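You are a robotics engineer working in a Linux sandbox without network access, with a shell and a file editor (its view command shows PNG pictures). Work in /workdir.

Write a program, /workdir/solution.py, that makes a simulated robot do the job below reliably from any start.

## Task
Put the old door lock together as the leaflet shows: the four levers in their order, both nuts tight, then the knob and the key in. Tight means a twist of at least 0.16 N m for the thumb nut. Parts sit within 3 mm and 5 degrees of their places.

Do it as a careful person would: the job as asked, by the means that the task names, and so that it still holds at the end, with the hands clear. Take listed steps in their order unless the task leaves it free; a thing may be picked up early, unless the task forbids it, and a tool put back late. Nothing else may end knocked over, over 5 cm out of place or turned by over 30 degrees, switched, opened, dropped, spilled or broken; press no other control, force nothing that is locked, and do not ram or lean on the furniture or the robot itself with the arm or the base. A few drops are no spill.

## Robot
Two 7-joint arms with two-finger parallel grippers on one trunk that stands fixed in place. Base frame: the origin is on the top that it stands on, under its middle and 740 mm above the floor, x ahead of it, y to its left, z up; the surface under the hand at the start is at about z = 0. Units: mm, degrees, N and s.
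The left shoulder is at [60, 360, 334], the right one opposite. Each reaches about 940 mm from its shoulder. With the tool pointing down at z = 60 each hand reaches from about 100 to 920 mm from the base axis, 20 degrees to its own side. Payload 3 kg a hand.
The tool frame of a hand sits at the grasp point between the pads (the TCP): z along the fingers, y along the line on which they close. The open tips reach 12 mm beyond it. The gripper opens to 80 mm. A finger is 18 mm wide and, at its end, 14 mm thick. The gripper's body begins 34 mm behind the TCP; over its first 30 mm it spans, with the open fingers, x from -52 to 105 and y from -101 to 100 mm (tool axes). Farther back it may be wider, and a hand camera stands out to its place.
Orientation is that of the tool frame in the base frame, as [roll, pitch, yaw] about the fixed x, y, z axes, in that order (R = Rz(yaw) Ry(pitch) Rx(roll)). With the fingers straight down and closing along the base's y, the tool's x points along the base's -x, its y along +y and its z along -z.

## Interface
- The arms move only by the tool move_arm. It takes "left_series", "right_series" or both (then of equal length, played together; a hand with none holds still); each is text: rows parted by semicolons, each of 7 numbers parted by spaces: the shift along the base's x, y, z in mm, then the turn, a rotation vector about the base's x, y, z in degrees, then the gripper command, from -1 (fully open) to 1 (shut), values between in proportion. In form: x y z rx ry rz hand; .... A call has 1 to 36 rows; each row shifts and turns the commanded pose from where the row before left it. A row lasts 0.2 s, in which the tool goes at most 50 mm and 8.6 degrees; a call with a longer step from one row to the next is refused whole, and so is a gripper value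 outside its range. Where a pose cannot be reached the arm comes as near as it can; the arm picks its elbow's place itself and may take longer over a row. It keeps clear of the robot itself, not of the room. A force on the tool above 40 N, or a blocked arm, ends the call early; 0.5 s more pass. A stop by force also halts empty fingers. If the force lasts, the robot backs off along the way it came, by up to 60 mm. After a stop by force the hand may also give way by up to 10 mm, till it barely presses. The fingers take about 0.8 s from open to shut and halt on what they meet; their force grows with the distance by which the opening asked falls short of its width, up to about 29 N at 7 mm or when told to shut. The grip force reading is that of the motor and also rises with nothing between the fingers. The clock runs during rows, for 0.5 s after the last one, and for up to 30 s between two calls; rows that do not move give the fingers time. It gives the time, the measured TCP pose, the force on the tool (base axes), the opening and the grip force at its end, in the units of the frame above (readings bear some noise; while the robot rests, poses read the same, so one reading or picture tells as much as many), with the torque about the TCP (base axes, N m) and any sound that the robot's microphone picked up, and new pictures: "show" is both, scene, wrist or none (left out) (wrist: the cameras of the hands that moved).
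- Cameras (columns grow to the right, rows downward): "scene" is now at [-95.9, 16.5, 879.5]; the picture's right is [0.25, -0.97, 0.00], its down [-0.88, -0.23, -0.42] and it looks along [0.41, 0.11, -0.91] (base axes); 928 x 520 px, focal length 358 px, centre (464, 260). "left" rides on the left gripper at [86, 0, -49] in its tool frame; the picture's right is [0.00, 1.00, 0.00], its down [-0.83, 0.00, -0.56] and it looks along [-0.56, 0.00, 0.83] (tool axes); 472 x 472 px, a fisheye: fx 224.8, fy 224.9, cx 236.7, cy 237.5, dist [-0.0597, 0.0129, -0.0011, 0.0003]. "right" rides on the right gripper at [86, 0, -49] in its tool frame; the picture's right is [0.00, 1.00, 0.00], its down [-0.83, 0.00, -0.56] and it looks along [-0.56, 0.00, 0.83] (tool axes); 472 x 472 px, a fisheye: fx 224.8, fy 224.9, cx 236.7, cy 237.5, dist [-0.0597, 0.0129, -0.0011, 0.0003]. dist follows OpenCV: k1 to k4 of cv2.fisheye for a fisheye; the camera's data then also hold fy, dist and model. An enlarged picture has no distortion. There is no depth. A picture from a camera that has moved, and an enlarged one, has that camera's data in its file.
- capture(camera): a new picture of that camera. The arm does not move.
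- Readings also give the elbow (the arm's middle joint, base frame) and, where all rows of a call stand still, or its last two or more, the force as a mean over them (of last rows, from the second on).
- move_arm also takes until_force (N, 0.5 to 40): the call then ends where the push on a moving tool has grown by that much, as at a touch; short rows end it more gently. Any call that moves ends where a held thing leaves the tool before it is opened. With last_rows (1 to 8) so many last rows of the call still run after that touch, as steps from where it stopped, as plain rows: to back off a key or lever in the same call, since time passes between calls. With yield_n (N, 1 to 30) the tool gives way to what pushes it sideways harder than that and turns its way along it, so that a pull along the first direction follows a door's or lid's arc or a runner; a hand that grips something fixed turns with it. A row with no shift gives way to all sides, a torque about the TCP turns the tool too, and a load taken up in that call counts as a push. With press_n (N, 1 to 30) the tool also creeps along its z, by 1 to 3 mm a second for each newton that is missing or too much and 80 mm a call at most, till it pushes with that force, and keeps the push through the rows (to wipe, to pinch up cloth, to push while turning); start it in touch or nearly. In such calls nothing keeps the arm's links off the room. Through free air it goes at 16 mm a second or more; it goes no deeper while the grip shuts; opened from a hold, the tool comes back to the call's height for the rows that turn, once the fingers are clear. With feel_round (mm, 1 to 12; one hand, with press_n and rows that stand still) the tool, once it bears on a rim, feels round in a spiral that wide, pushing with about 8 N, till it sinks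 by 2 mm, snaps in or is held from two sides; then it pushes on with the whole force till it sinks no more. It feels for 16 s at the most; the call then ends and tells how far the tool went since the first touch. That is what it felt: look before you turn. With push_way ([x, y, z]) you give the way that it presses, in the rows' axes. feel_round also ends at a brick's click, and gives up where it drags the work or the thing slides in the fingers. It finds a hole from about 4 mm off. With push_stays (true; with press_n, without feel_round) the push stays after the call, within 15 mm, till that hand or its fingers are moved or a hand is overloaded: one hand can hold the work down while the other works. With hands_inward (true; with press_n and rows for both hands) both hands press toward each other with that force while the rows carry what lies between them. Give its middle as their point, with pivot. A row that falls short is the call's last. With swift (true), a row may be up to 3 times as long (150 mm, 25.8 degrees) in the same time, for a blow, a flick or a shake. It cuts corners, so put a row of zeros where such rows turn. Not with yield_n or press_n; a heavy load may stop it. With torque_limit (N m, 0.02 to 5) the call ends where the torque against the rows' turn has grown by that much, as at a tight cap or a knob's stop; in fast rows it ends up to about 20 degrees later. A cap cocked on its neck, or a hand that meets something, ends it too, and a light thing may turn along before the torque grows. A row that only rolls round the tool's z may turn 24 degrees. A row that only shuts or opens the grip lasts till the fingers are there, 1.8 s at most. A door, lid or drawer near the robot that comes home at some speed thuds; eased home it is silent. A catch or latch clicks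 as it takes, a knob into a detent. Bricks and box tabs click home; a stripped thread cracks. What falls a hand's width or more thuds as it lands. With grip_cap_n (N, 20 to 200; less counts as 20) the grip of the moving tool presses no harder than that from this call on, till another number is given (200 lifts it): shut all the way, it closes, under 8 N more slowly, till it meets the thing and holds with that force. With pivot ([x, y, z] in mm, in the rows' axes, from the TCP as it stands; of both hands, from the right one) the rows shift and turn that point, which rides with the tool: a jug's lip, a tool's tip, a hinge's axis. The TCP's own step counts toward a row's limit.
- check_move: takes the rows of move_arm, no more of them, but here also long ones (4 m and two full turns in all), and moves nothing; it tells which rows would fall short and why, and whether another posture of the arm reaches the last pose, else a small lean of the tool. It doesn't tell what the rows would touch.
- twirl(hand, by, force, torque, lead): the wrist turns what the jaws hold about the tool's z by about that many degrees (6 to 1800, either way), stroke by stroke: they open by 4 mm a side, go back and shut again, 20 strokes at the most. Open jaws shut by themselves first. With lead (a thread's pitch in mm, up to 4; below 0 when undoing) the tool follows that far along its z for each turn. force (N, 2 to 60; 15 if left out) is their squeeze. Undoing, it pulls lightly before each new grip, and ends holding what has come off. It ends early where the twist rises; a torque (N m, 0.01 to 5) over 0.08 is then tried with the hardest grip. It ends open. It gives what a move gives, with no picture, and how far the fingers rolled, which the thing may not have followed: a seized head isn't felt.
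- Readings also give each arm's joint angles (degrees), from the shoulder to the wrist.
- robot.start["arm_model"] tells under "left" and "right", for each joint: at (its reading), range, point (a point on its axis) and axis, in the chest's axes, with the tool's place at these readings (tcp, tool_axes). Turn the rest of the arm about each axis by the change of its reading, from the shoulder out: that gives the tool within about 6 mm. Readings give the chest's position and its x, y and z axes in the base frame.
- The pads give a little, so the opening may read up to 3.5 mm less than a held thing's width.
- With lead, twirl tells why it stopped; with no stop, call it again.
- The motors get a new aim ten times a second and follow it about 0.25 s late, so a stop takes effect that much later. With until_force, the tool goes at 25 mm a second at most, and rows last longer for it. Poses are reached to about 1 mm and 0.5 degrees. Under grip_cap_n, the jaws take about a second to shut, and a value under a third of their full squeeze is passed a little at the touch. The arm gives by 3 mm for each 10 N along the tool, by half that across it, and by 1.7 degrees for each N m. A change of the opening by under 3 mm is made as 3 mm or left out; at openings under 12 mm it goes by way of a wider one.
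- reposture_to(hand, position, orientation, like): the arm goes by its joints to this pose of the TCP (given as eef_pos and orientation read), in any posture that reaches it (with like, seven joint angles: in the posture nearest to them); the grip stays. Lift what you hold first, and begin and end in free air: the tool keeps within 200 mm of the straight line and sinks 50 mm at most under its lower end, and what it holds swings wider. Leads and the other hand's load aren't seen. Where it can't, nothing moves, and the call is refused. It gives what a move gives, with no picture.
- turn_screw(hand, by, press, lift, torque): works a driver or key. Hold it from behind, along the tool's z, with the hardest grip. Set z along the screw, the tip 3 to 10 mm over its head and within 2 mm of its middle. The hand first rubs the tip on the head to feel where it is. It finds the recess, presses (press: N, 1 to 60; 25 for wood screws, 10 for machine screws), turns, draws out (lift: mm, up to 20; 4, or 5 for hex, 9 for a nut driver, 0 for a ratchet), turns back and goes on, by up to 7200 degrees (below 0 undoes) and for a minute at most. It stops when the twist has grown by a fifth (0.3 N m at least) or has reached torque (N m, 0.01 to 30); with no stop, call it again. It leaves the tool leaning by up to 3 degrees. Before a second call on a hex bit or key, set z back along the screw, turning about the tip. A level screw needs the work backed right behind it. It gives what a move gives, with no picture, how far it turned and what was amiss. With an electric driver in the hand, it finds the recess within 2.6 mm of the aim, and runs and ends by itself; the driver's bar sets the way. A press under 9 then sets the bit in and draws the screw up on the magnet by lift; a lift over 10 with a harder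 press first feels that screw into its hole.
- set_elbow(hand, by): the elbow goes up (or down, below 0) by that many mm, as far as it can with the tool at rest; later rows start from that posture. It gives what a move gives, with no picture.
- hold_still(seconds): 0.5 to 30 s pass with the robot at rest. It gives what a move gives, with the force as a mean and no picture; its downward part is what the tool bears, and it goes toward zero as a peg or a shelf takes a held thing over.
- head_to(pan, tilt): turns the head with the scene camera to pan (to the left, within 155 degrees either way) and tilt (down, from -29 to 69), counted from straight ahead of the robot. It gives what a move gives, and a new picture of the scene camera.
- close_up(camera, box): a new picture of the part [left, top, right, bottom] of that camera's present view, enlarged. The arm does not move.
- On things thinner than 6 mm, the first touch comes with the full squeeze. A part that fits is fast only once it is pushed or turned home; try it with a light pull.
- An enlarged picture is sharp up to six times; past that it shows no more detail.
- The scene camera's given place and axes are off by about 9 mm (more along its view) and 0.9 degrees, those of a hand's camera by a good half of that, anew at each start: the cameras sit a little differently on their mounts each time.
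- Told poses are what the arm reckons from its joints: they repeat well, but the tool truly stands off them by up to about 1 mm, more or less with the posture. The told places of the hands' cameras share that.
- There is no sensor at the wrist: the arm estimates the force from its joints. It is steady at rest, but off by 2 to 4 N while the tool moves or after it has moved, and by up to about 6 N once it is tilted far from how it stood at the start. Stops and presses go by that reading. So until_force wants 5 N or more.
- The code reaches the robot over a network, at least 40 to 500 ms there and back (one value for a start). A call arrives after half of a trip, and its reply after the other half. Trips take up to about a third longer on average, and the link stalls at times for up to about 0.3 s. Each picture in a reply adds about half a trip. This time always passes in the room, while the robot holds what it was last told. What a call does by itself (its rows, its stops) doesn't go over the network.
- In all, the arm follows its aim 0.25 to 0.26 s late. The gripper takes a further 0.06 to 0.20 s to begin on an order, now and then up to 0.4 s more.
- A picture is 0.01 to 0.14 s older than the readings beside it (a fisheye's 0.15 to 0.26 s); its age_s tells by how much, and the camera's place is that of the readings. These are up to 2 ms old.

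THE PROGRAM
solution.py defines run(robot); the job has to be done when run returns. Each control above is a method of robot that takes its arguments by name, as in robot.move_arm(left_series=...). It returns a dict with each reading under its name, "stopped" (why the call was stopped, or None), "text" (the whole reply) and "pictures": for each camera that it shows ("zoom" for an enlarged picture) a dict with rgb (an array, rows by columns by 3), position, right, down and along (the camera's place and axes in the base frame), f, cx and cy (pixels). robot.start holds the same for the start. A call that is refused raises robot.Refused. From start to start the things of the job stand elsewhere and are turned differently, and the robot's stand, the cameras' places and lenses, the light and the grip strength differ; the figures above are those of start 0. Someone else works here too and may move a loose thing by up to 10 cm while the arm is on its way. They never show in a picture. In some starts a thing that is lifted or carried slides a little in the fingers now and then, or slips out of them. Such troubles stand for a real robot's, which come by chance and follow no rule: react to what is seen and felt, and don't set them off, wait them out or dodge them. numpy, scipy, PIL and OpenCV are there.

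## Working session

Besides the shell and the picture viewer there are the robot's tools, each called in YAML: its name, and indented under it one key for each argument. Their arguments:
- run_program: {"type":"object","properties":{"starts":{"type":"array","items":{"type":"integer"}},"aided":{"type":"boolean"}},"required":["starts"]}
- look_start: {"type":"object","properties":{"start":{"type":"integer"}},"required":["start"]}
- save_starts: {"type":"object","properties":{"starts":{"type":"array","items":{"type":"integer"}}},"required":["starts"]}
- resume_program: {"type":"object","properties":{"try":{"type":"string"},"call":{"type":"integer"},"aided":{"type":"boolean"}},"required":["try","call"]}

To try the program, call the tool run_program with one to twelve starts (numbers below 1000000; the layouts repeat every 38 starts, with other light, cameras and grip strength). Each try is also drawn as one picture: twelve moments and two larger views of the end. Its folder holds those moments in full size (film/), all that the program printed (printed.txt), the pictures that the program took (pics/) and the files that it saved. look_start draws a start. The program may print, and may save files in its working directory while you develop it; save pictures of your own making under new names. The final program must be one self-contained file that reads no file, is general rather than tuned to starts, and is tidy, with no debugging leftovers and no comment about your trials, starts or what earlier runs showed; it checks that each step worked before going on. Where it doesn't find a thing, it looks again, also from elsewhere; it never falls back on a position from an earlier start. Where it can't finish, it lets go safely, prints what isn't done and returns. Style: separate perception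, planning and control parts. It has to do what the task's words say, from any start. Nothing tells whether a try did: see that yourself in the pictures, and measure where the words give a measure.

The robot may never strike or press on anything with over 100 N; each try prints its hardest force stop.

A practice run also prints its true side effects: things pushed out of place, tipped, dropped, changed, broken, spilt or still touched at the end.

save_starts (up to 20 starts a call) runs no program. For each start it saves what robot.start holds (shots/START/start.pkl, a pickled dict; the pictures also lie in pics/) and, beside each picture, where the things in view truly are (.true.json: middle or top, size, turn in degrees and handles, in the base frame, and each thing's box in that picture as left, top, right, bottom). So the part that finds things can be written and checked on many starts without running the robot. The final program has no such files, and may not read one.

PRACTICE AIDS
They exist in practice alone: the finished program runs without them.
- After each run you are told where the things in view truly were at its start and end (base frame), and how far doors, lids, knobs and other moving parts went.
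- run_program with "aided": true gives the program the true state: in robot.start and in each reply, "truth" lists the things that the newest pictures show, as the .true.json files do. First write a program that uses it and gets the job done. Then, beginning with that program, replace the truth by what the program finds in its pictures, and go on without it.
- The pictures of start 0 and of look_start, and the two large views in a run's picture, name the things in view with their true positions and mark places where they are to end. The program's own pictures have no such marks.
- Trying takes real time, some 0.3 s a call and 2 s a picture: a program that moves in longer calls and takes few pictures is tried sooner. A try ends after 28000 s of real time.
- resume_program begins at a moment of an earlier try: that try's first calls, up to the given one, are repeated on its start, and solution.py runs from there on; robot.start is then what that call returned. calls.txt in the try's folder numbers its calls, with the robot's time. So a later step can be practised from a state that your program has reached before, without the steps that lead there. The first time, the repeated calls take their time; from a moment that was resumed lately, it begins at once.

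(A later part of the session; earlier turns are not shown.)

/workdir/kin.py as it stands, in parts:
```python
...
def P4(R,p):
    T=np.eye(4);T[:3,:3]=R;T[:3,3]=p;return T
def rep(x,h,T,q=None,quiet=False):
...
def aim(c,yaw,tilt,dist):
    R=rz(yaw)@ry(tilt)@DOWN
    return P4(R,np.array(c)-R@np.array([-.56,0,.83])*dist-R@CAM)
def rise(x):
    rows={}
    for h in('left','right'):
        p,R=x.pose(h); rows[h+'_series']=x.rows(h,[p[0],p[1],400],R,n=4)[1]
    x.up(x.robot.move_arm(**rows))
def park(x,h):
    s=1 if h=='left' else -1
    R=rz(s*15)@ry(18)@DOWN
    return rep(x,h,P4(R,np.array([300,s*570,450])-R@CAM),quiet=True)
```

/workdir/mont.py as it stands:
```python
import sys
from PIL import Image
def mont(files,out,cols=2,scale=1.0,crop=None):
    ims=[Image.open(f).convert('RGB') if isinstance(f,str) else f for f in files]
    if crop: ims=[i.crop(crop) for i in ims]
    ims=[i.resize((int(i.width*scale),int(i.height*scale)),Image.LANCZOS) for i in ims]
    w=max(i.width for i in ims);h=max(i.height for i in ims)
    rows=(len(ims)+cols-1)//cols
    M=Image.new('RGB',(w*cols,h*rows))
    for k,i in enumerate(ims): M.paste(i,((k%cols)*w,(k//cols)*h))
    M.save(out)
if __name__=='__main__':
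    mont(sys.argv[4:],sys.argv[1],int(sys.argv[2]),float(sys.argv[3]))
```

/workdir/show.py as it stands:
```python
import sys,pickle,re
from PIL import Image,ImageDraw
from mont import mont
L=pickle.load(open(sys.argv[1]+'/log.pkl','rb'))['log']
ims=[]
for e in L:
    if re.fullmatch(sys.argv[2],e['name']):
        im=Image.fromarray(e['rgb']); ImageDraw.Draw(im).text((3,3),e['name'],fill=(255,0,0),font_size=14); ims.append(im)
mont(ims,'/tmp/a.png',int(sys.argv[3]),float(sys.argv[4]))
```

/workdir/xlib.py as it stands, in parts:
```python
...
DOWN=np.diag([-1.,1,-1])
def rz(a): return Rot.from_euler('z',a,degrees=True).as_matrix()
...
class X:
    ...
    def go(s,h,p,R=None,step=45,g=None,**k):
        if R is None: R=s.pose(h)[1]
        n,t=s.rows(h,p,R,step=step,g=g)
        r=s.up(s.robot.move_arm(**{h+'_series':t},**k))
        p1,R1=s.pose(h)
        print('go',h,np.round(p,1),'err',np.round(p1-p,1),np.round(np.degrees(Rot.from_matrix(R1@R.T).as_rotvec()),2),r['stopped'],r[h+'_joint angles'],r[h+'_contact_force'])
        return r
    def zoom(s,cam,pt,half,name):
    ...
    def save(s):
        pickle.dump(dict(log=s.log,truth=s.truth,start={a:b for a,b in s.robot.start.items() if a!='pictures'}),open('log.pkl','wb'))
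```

View /tmp/a.png

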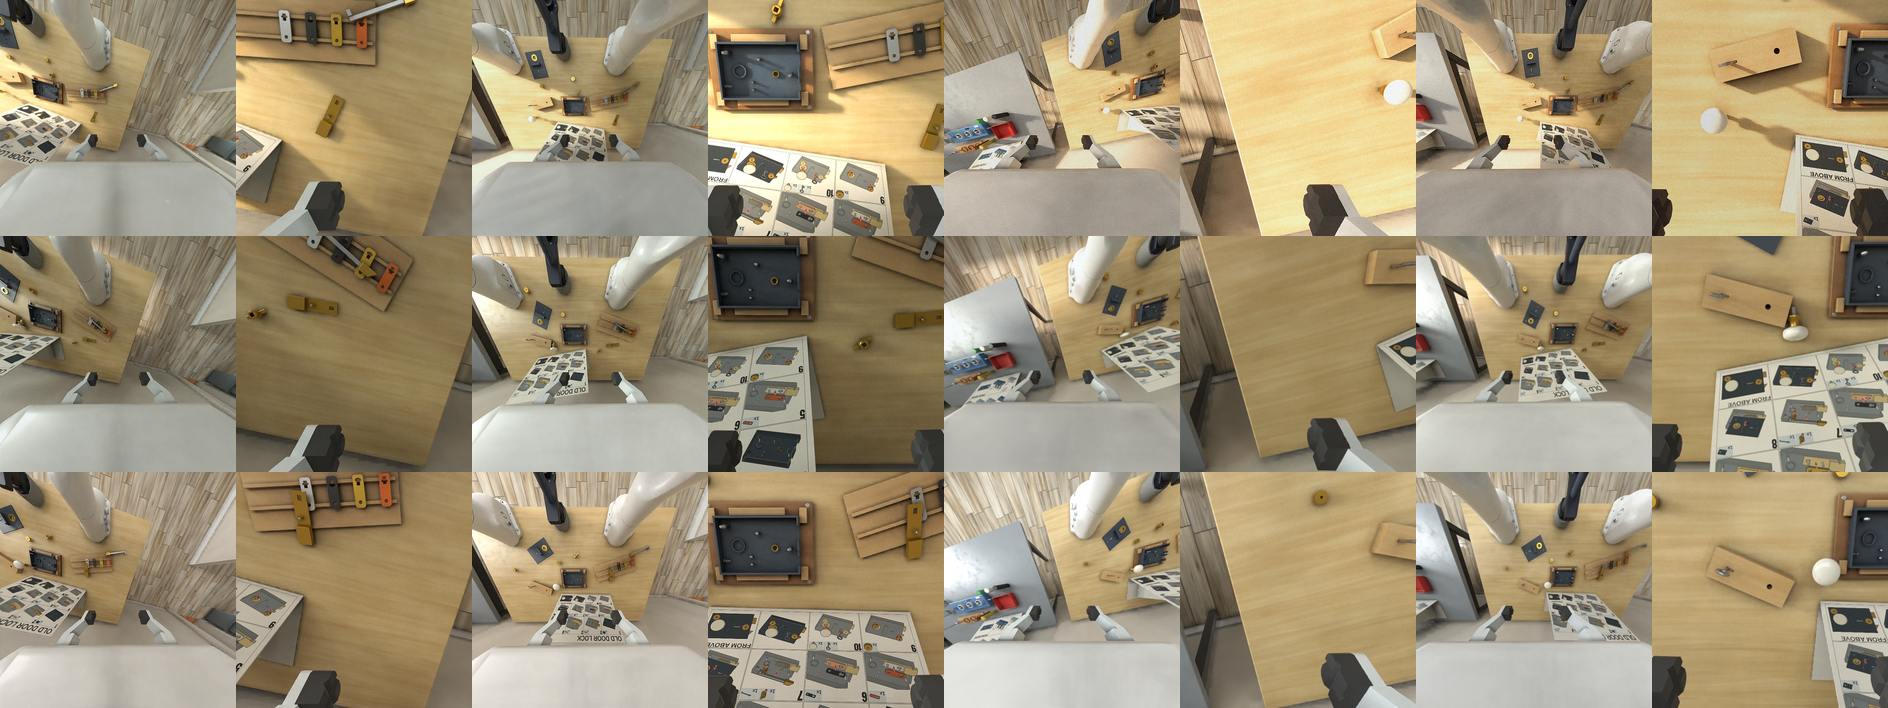

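View /tmp/b.png

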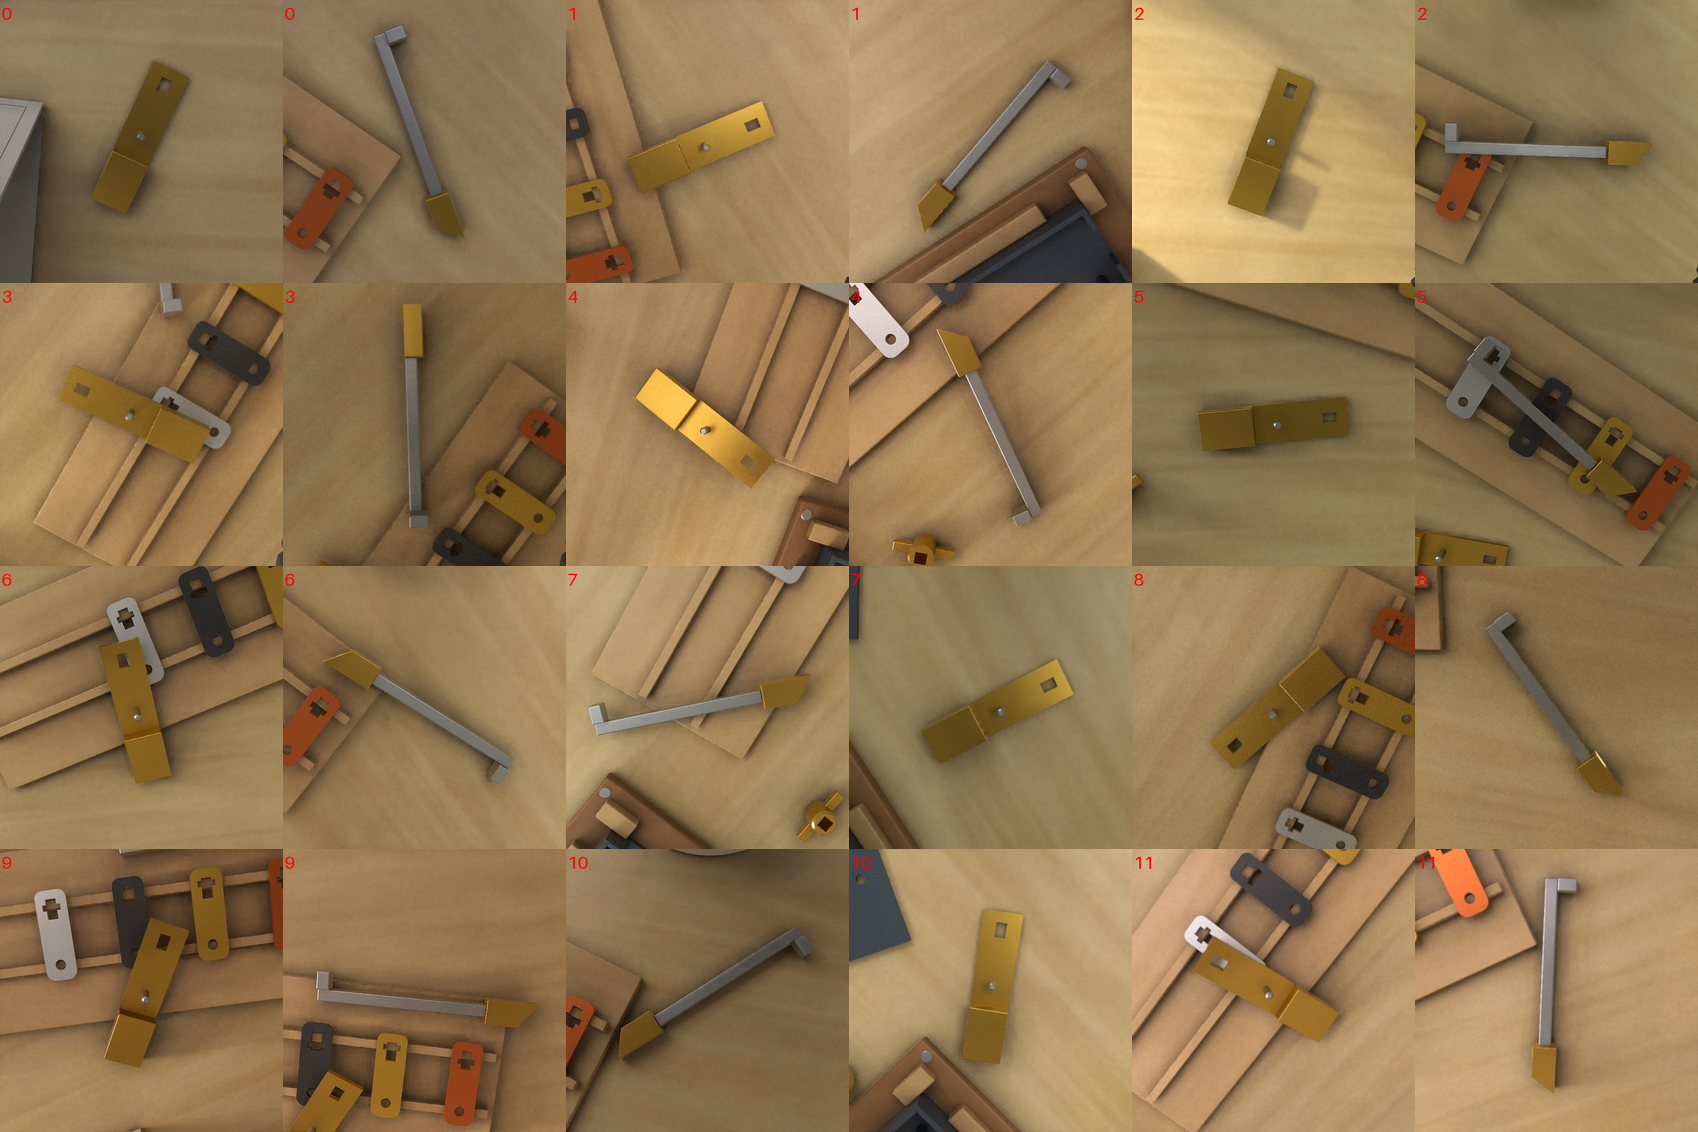

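```bash
cd /workdir; python3 - <<'E'
import pickle,numpy as np,cv2
K=np.array([[224.8,0,236.7],[0,224.9,237.5],[0,0,1]]);D=np.array([-0.0597, 0.0129, -0.0011, 0.0003])
L=pickle.load(open('runs/008_start2/log.pkl','rb'))['log']+pickle.load(open('runs/005_start0/log.pkl','rb'))['log']+pickle.load(open('runs/006_start16/log.pkl','rb'))['log'][:30:3]
for e in L:
    if 'box' in e and e['cam']!='scene':
        l,t,r,b=e['box']
        P=np.array([[l,t],[r,t],[l,b],[r,b]],float)
        n=cv2.fisheye.undistortPoints(P[:,None],K,D)[:,0]
        print(e['name'],e['box'],e['f'],np.round([-e['cx']/e['f'],-e['cy']/e['f'],(472-e['cx'])/e['f'],(472-e['cy'])/e['f']],3),np.round([*n.min(0),*n.max(0)],3))
E
```

```text
tl0 [131, 11, 327, 207] 110.0 [-2.144 -2.144  2.147  2.147] [-1.034 -2.215  0.83  -0.146]
tl1 [91, 140, 283, 332] 414.5 [-0.89  -0.58   0.249  0.559] [-0.868 -0.58   0.227  0.559]
tl2 [134, 7, 328, 202] 110.0 [-2.144 -2.144  2.147  2.147] [-1.032 -2.314  0.875 -0.171]
tl3 [138, 139, 335, 336] 454.6 [-0.52  -0.519  0.518  0.52 ] [-0.521 -0.519  0.518  0.519]
dead0 [163, 163, 309, 310] 660.5 [-0.361 -0.362  0.354  0.352] [-0.359 -0.363  0.352  0.352]
dead1 [164, 164, 310, 310] 665.0 [-0.353 -0.357  0.357  0.353] [-0.353 -0.357  0.357  0.352]
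latc0 [163, 163, 310, 309] 659.3 [-0.359 -0.366  0.357  0.35 ] [-0.359 -0.363  0.357  0.347]
latc1 [163, 163, 310, 310] 659.3 [-0.359 -0.363  0.357  0.353] [-0.359 -0.363  0.357  0.352]
tr0 [146, 12, 342, 208] 110.0 [-2.144 -2.144  2.147  2.147] [-0.828 -2.181  1.019 -0.141]
tr1 [191, 140, 383, 332] 413.7 [-0.245 -0.581  0.896  0.56 ] [-0.224 -0.582  0.873  0.56 ]
tr2 [143, 7, 338, 202] 110.0 [-2.144 -2.144  2.147  2.147] [-0.906 -2.3    1.011 -0.171]
tr3 [138, 139, 335, 336] 454.6 [-0.52  -0.519  0.518  0.52 ] [-0.521 -0.519  0.518  0.519]
case0 [144, 143, 328, 328] 495.1 [-0.481 -0.488  0.473  0.465] [-0.48  -0.489  0.471  0.465]
case1 [144, 143, 329, 328] 492.9 [-0.48  -0.49   0.478  0.467] [-0.48  -0.489  0.477  0.465]
caseq1_0 [212, 152, 314, 253] 941.4 [-0.117 -0.427  0.385  0.075] [-0.117 -0.425  0.385  0.072]
caseq1_1 [159, 152, 261, 253] 940.2 [-0.387 -0.427  0.115  0.075] [-0.387 -0.425  0.115  0.073]
caseq1_2 [216, 221, 301, 306] 1170.3 [-0.096 -0.076  0.308  0.327] [-0.096 -0.076  0.307  0.327]
caseq1_3 [172, 221, 257, 306] 1168.5 [-0.31  -0.076  0.094  0.328] [-0.31  -0.076  0.094  0.328]
case2 [151, 151, 321, 322] 548.3 [-0.434 -0.436  0.427  0.425] [-0.432 -0.436  0.424  0.425]
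case3 [144, 143, 329, 328] 492.9 [-0.48  -0.49   0.478  0.467] [-0.48  -0.489  0.477  0.465]
case4 [156, 153, 320, 317] 575.6 [-0.402 -0.424  0.418  0.396] [-0.403 -0.423  0.417  0.395]
caseq4_0 [218, 162, 300, 244] 1199.3 [-0.088 -0.364  0.306  0.03 ] [-0.087 -0.364  0.305  0.03 ]
caseq4_1 [176, 162, 257, 243] 1218.1 [-0.292 -0.362  0.095  0.025] [-0.292 -0.363  0.095  0.025]
caseq4_2 [218, 227, 300, 308] 1212.5 [-0.086 -0.05   0.303  0.339] [-0.087 -0.048  0.303  0.337]
caseq4_3 [175, 227, 257, 308] 1212.5 [-0.295 -0.05   0.095  0.339] [-0.295 -0.048  0.094  0.337]
case5 [144, 144, 329, 329] 494.1 [-0.478 -0.484  0.477  0.472] [-0.479 -0.483  0.477  0.471]
latch0 [154, 154, 320, 319] 568.8 [-0.413 -0.42   0.417  0.41 ] [-0.413 -0.418  0.417  0.406]
latch1 [143, 141, 332, 330] 479.4 [-0.487 -0.504  0.497  0.48 ] [-0.488 -0.504  0.498  0.479]
latch2 [141, 141, 332, 332] 473.3 [-0.5   -0.504  0.497  0.493] [-0.5   -0.504  0.498  0.492]
latch3 [141, 144, 330, 333] 480.0 [-0.499 -0.485  0.485  0.498] [-0.499 -0.486  0.484  0.498]
latch4 [144, 140, 341, 337] 449.4 [-0.488 -0.519  0.562  0.532] [-0.484 -0.519  0.558  0.532]
lever0 [57, 160, 270, 374] 296.5 [-1.415 -0.511  0.177  1.081] [-1.416 -0.507  0.176  1.075]
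lever1 [66, 101, 313, 349] 264.7 [-1.318 -1.021  0.465  0.762] [-1.279 -1.022  0.424  0.762]
lever2 [66, 99, 316, 349] 261.2 [-1.325 -1.045  0.482  0.762] [-1.29  -1.046  0.445  0.762]
dead0 [0, 201, 72, 282] 110.0 [-2.144 -2.144  2.147  2.147] [-2.118 -0.322 -0.956  0.398]
dead3 [160, 180, 288, 307] 767.1 [-0.373 -0.276  0.243  0.339] [-0.373 -0.276  0.242  0.338]
```

```bash
cd /workdir; cat > exp.py <<'E'
def views(x,h,name,c,half,vs,extra=()):
    s=1 if h=='left' else -1
    b=np.degrees(np.arctan2(c[1]-s*360,c[0]-60))
    for k,(yaw,tilt,dist) in enumerate(vs):
        if rep(x,h,aim(c,b+yaw,tilt,dist),quiet=True):
            x.zoom(h,c,half,'%s_%s%d'%(name,h[0],k))
            for i,(d,hh) in enumerate(extra): x.zoom(h,np.array(c)+d,hh,'%s_%s%d_%d'%(name,h[0],k,i))
def run(robot):
    x=X(robot); T=x.truth
    try:
        rise(x)
        for h in('left','right'): park(x,h)
        V=[(0,34,250),(0,0,230),(90,0,220),(-90,0,220),(180,0,230),(90,-20,230),(-90,-20,230),(45,20,240)]
        c=T['lock case']['centre']
        Q=[((25*i,38*j,0),48) for i in(1,-1) for j in(1,-1)]
        views(x,'left','case',c,100,V,Q)
        V2=[(0,34,220),(0,0,200),(90,-20,200),(-90,-20,200),(160,0,200),(60,10,200)]
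        views(x,'left','dead',T['dead bolt']['centre'],58,V2)
        views(x,'left','board',T['lock parts board']['centre'],170,[(0,34,400),(70,15,400),(-70,15,400)])
        for n in('brass','steel','copper','black'): views(x,'left',n,T[n+' lock lever']['centre'],36,[(0,34,220),(90,-10,200),(-90,-10,200)])
        park(x,'left')
        views(x,'right','case',c,100,V[:5])
        views(x,'right','cover',T['lock cover']['centre'],100,V[:7],[((0,38,0),55),((0,-38,0),55)])
        views(x,'right','block',T['knob block']['centre'],100,V[:4])
        views(x,'right','leaf',T['leaflet']['centre'],260,[(0,0,450),(-40,0,450)])
        park(x,'right')
        # fingers
        A=P4(DOWN,[350,150,200]); rep(x,'left',A)
        for k,(yaw,tilt) in enumerate([(90,-56),(45,-40),(10,-30)]):
            if rep(x,'right',aim([350,150,190],yaw,tilt,270)):
                for j,(ly,g) in enumerate([(0,-1),(90,-1),(90,.5),(90,1)]):
                    x.go('left',[350,150,200],rz(ly)@DOWN,g=g); x.go('left',[350,150,200],rz(ly)@DOWN,g=g)
                    x.zoom('right',[350,150,215],60,'fing%d_%d'%(k,j))
                    if j<2: x.zoom('right',[350,150,260],150,'hand%d_%d'%(k,j))
                    if k==0: x.zoom('left',[350,150,200],55,'own%d'%j); print(x.r['left_finger_gap'])
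    finally: x.save()
E
cat xlib.py kin.py exp.py > solution.py
```

```text
(no output)
```

run_program:
  starts: [19]
  aided: true

```text
start 19: the program ran to its end; ended at 137 s after 118 calls; force stops 0; side effects: none; picture: runs/009_start19/film.png
truly, at the start (base frame, mm): dead bolt middle [499.0, 318.0, 8.0], turned -164.0 degrees; brass lock lever middle [316.0, 447.0, 16.0], turned -17.0 degrees; steel lock lever middle [286.0, 352.0, 16.0], turned -17.0 degrees; copper lock lever middle [331.0, 495.0, 16.0], turned -17.0 degrees; black lock lever middle [301.0, 399.0, 16.0], turned -17.0 degrees; latch bolt middle [172.0, 2.0, 6.0], turned 137.0 degrees; brass follower middle [255.0, 15.0, 11.0], turned 19.0 degrees; lock cover middle [136.0, -113.0, 9.0], turned -73.0 degrees; white door knob middle [440.0, -149.0, 33.0], turned -43.0 degrees; iron door key middle [418.0, -289.0, 43.0], turned -82.0 degrees; thumb nut middle [303.0, -164.0, 8.0], turned 20.0 degrees; thumb nut middle [275.0, -253.0, 8.0], turned 50.0 degrees; leaflet middle [620.0, -22.0, 133.0], turned -100.0 degrees; lock case middle [350.0, 50.0, 30.0], turned -90.0 degrees; knob block middle [411.0, -241.0, 13.0], turned -82.0 degrees; lock parts board middle [296.0, 375.0, 8.0], turned -107.0 degrees
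truly, at the end (base frame, mm): dead bolt middle [499.0, 318.0, 8.0], turned -164.0 degrees; brass lock lever middle [316.0, 447.0, 16.0], turned -17.0 degrees; steel lock lever middle [286.0, 352.0, 16.0], turned -17.0 degrees; copper lock lever middle [331.0, 495.0, 16.0], turned -17.0 degrees; black lock lever middle [301.0, 399.0, 16.0], turned -17.0 degrees; latch bolt middle [172.0, 2.0, 6.0], turned 137.0 degrees; brass follower middle [255.0, 15.0, 11.0], turned 19.0 degrees; lock cover middle [136.0, -113.0, 9.0], turned -73.0 degrees; white door knob middle [440.0, -149.0, 33.0], turned -43.0 degrees; iron door key middle [418.0, -289.0, 43.0], turned -82.0 degrees; thumb nut middle [303.0, -164.0, 8.0], turned 20.0 degrees; thumb nut middle [275.0, -253.0, 8.0], turned 50.0 degrees; lock case middle [350.0, 50.0, 30.0], turned -90.0 degrees; leaflet middle [620.0, -22.0, 133.0], turned -100.0 degrees; lock parts board middle [296.0, 375.0, 8.0], turned -107.0 degrees; knob block middle [411.0, -241.0, 13.0], turned -82.0 degrees
no ik left [285. -11. 149.] 73.02139292643541
no ik left [493. 254. 109.] 51.14680898319152
no ik left [331. 404. 127.] 49.19844234015542
no ik left [301. 490. 127.] 70.82302041455902
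no ik left [284. 306. 127.] 114.42077622730947
no ik left [288. 398. 127.] 192.29985954391205
no ik left [351. 454. 127.] 5.521349599651325
no ik left [311. 536. 127.] 1.0678977750565493
no ik left [308. 354. 127.] 81.38313598177174
no ik left [294. 444. 127.] 136.26704518616975
no ik right [ 123. -154.  151.] 295.457014984868
no ik right [ 172. -124.  143.] 130.90243023590233
no ik right [ 100. -102.  143.] 78.5529555672707
no ik right [149. -72. 151.] 32.4732178159069
no ik right [ 221. -139.  128.] 11.885788402654136
no ik right [ 51. -87. 128.] 29.11099707827942
rep left dt 2.8 [ 0.  -0.3  0.4] [0.  0.  0.1] [ 36. -20.  -0. 162.   0.  38.  36.] [34.7, -20.2, 1.4, 162.1, 0.8, 38.0, 35.5] None
rep right dt 3.6 [-0.5 -0.3 -0.2] [ 0.    0.17 -0.15] [  42.  -14.   -2.  158.   98.   39. -135.] [40.5, -14.2, -0.3, 157.7, 98.7, 39.8, -134.6] None
go left [350 150 200] err [-0.2 -0.3 -0.1] [-0.1  0.1  0.1] None [34.7, -20.1, 1.4, 162.1, 0.9, 37.9, 35.4] [-0.5, -0.9, -0.2]
go left [350 150 200] err [-0.1  0.8 -0.4] [-0.1 -0.   0.1] None [34.6, -20.2, 1.3, 162.3, 0.9, 37.9, 35.3] [-0.4, -1.4, -0.2]
80.0
go left [350 150 200] err [ 0.3 -0.6  0.1] [0.1 0.2 0.1] None [19.1, -20.8, 18.7, 161.7, 10.5, 38.8, 118.5] [-0.7, 0.1, 0.0]
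go left [350 150 200] err [0.2 0.1 0.1] [ 0.1  0.2 -0.2] None [19.1, -20.9, 18.6, 161.8, 10.5, 38.8, 118.1] [-0.7, -0.4, 0.3]
80.0
go left [350 150 200] err [0.1 0.1 0. ] [ 0.1  0.2 -0.2] None [19.1, -20.9, 18.6, 161.8, 10.5, 38.8, 118.1] [-0.7, -0.3, 0.4]
go left [350 150 200] err [0.1 0.1 0.1] [ 0.2 -0.3 -0.2] None [19.1, -21.1, 18.8, 162.1, 10.3, 38.2, 118.4] [-0.6, -0.4, 0.3]
20.2
go left [350 150 200] err [-0.4 -0.2 -0.3] [-0.2  0.1  0.3] None [19.2, -21.0, 18.5, 162.0, 10.9, 38.5, 118.3] [-0.3, 0.3, 0.0]
go left [350 150 200] err [-0.4 -0.2 -0.3] [-0.2  0.1 -0.2] None [19.3, -21.0, 18.5, 162.0, 10.9, 38.5, 117.9] [-0.2, 0.4, 0.2]
0.0
no ik right [235.  35. 282.] 17.849030521141643
refused right [208. 125. 309.] [ 78.  -9.   2. 136. -38.  48.  95.] it found no way there; nothing moved
```

```bash
cd /workdir; python3 show.py runs/009_start19 'fing.*|hand.*|own.*|leaf.*' 4 1
```

```text
(no output)
```

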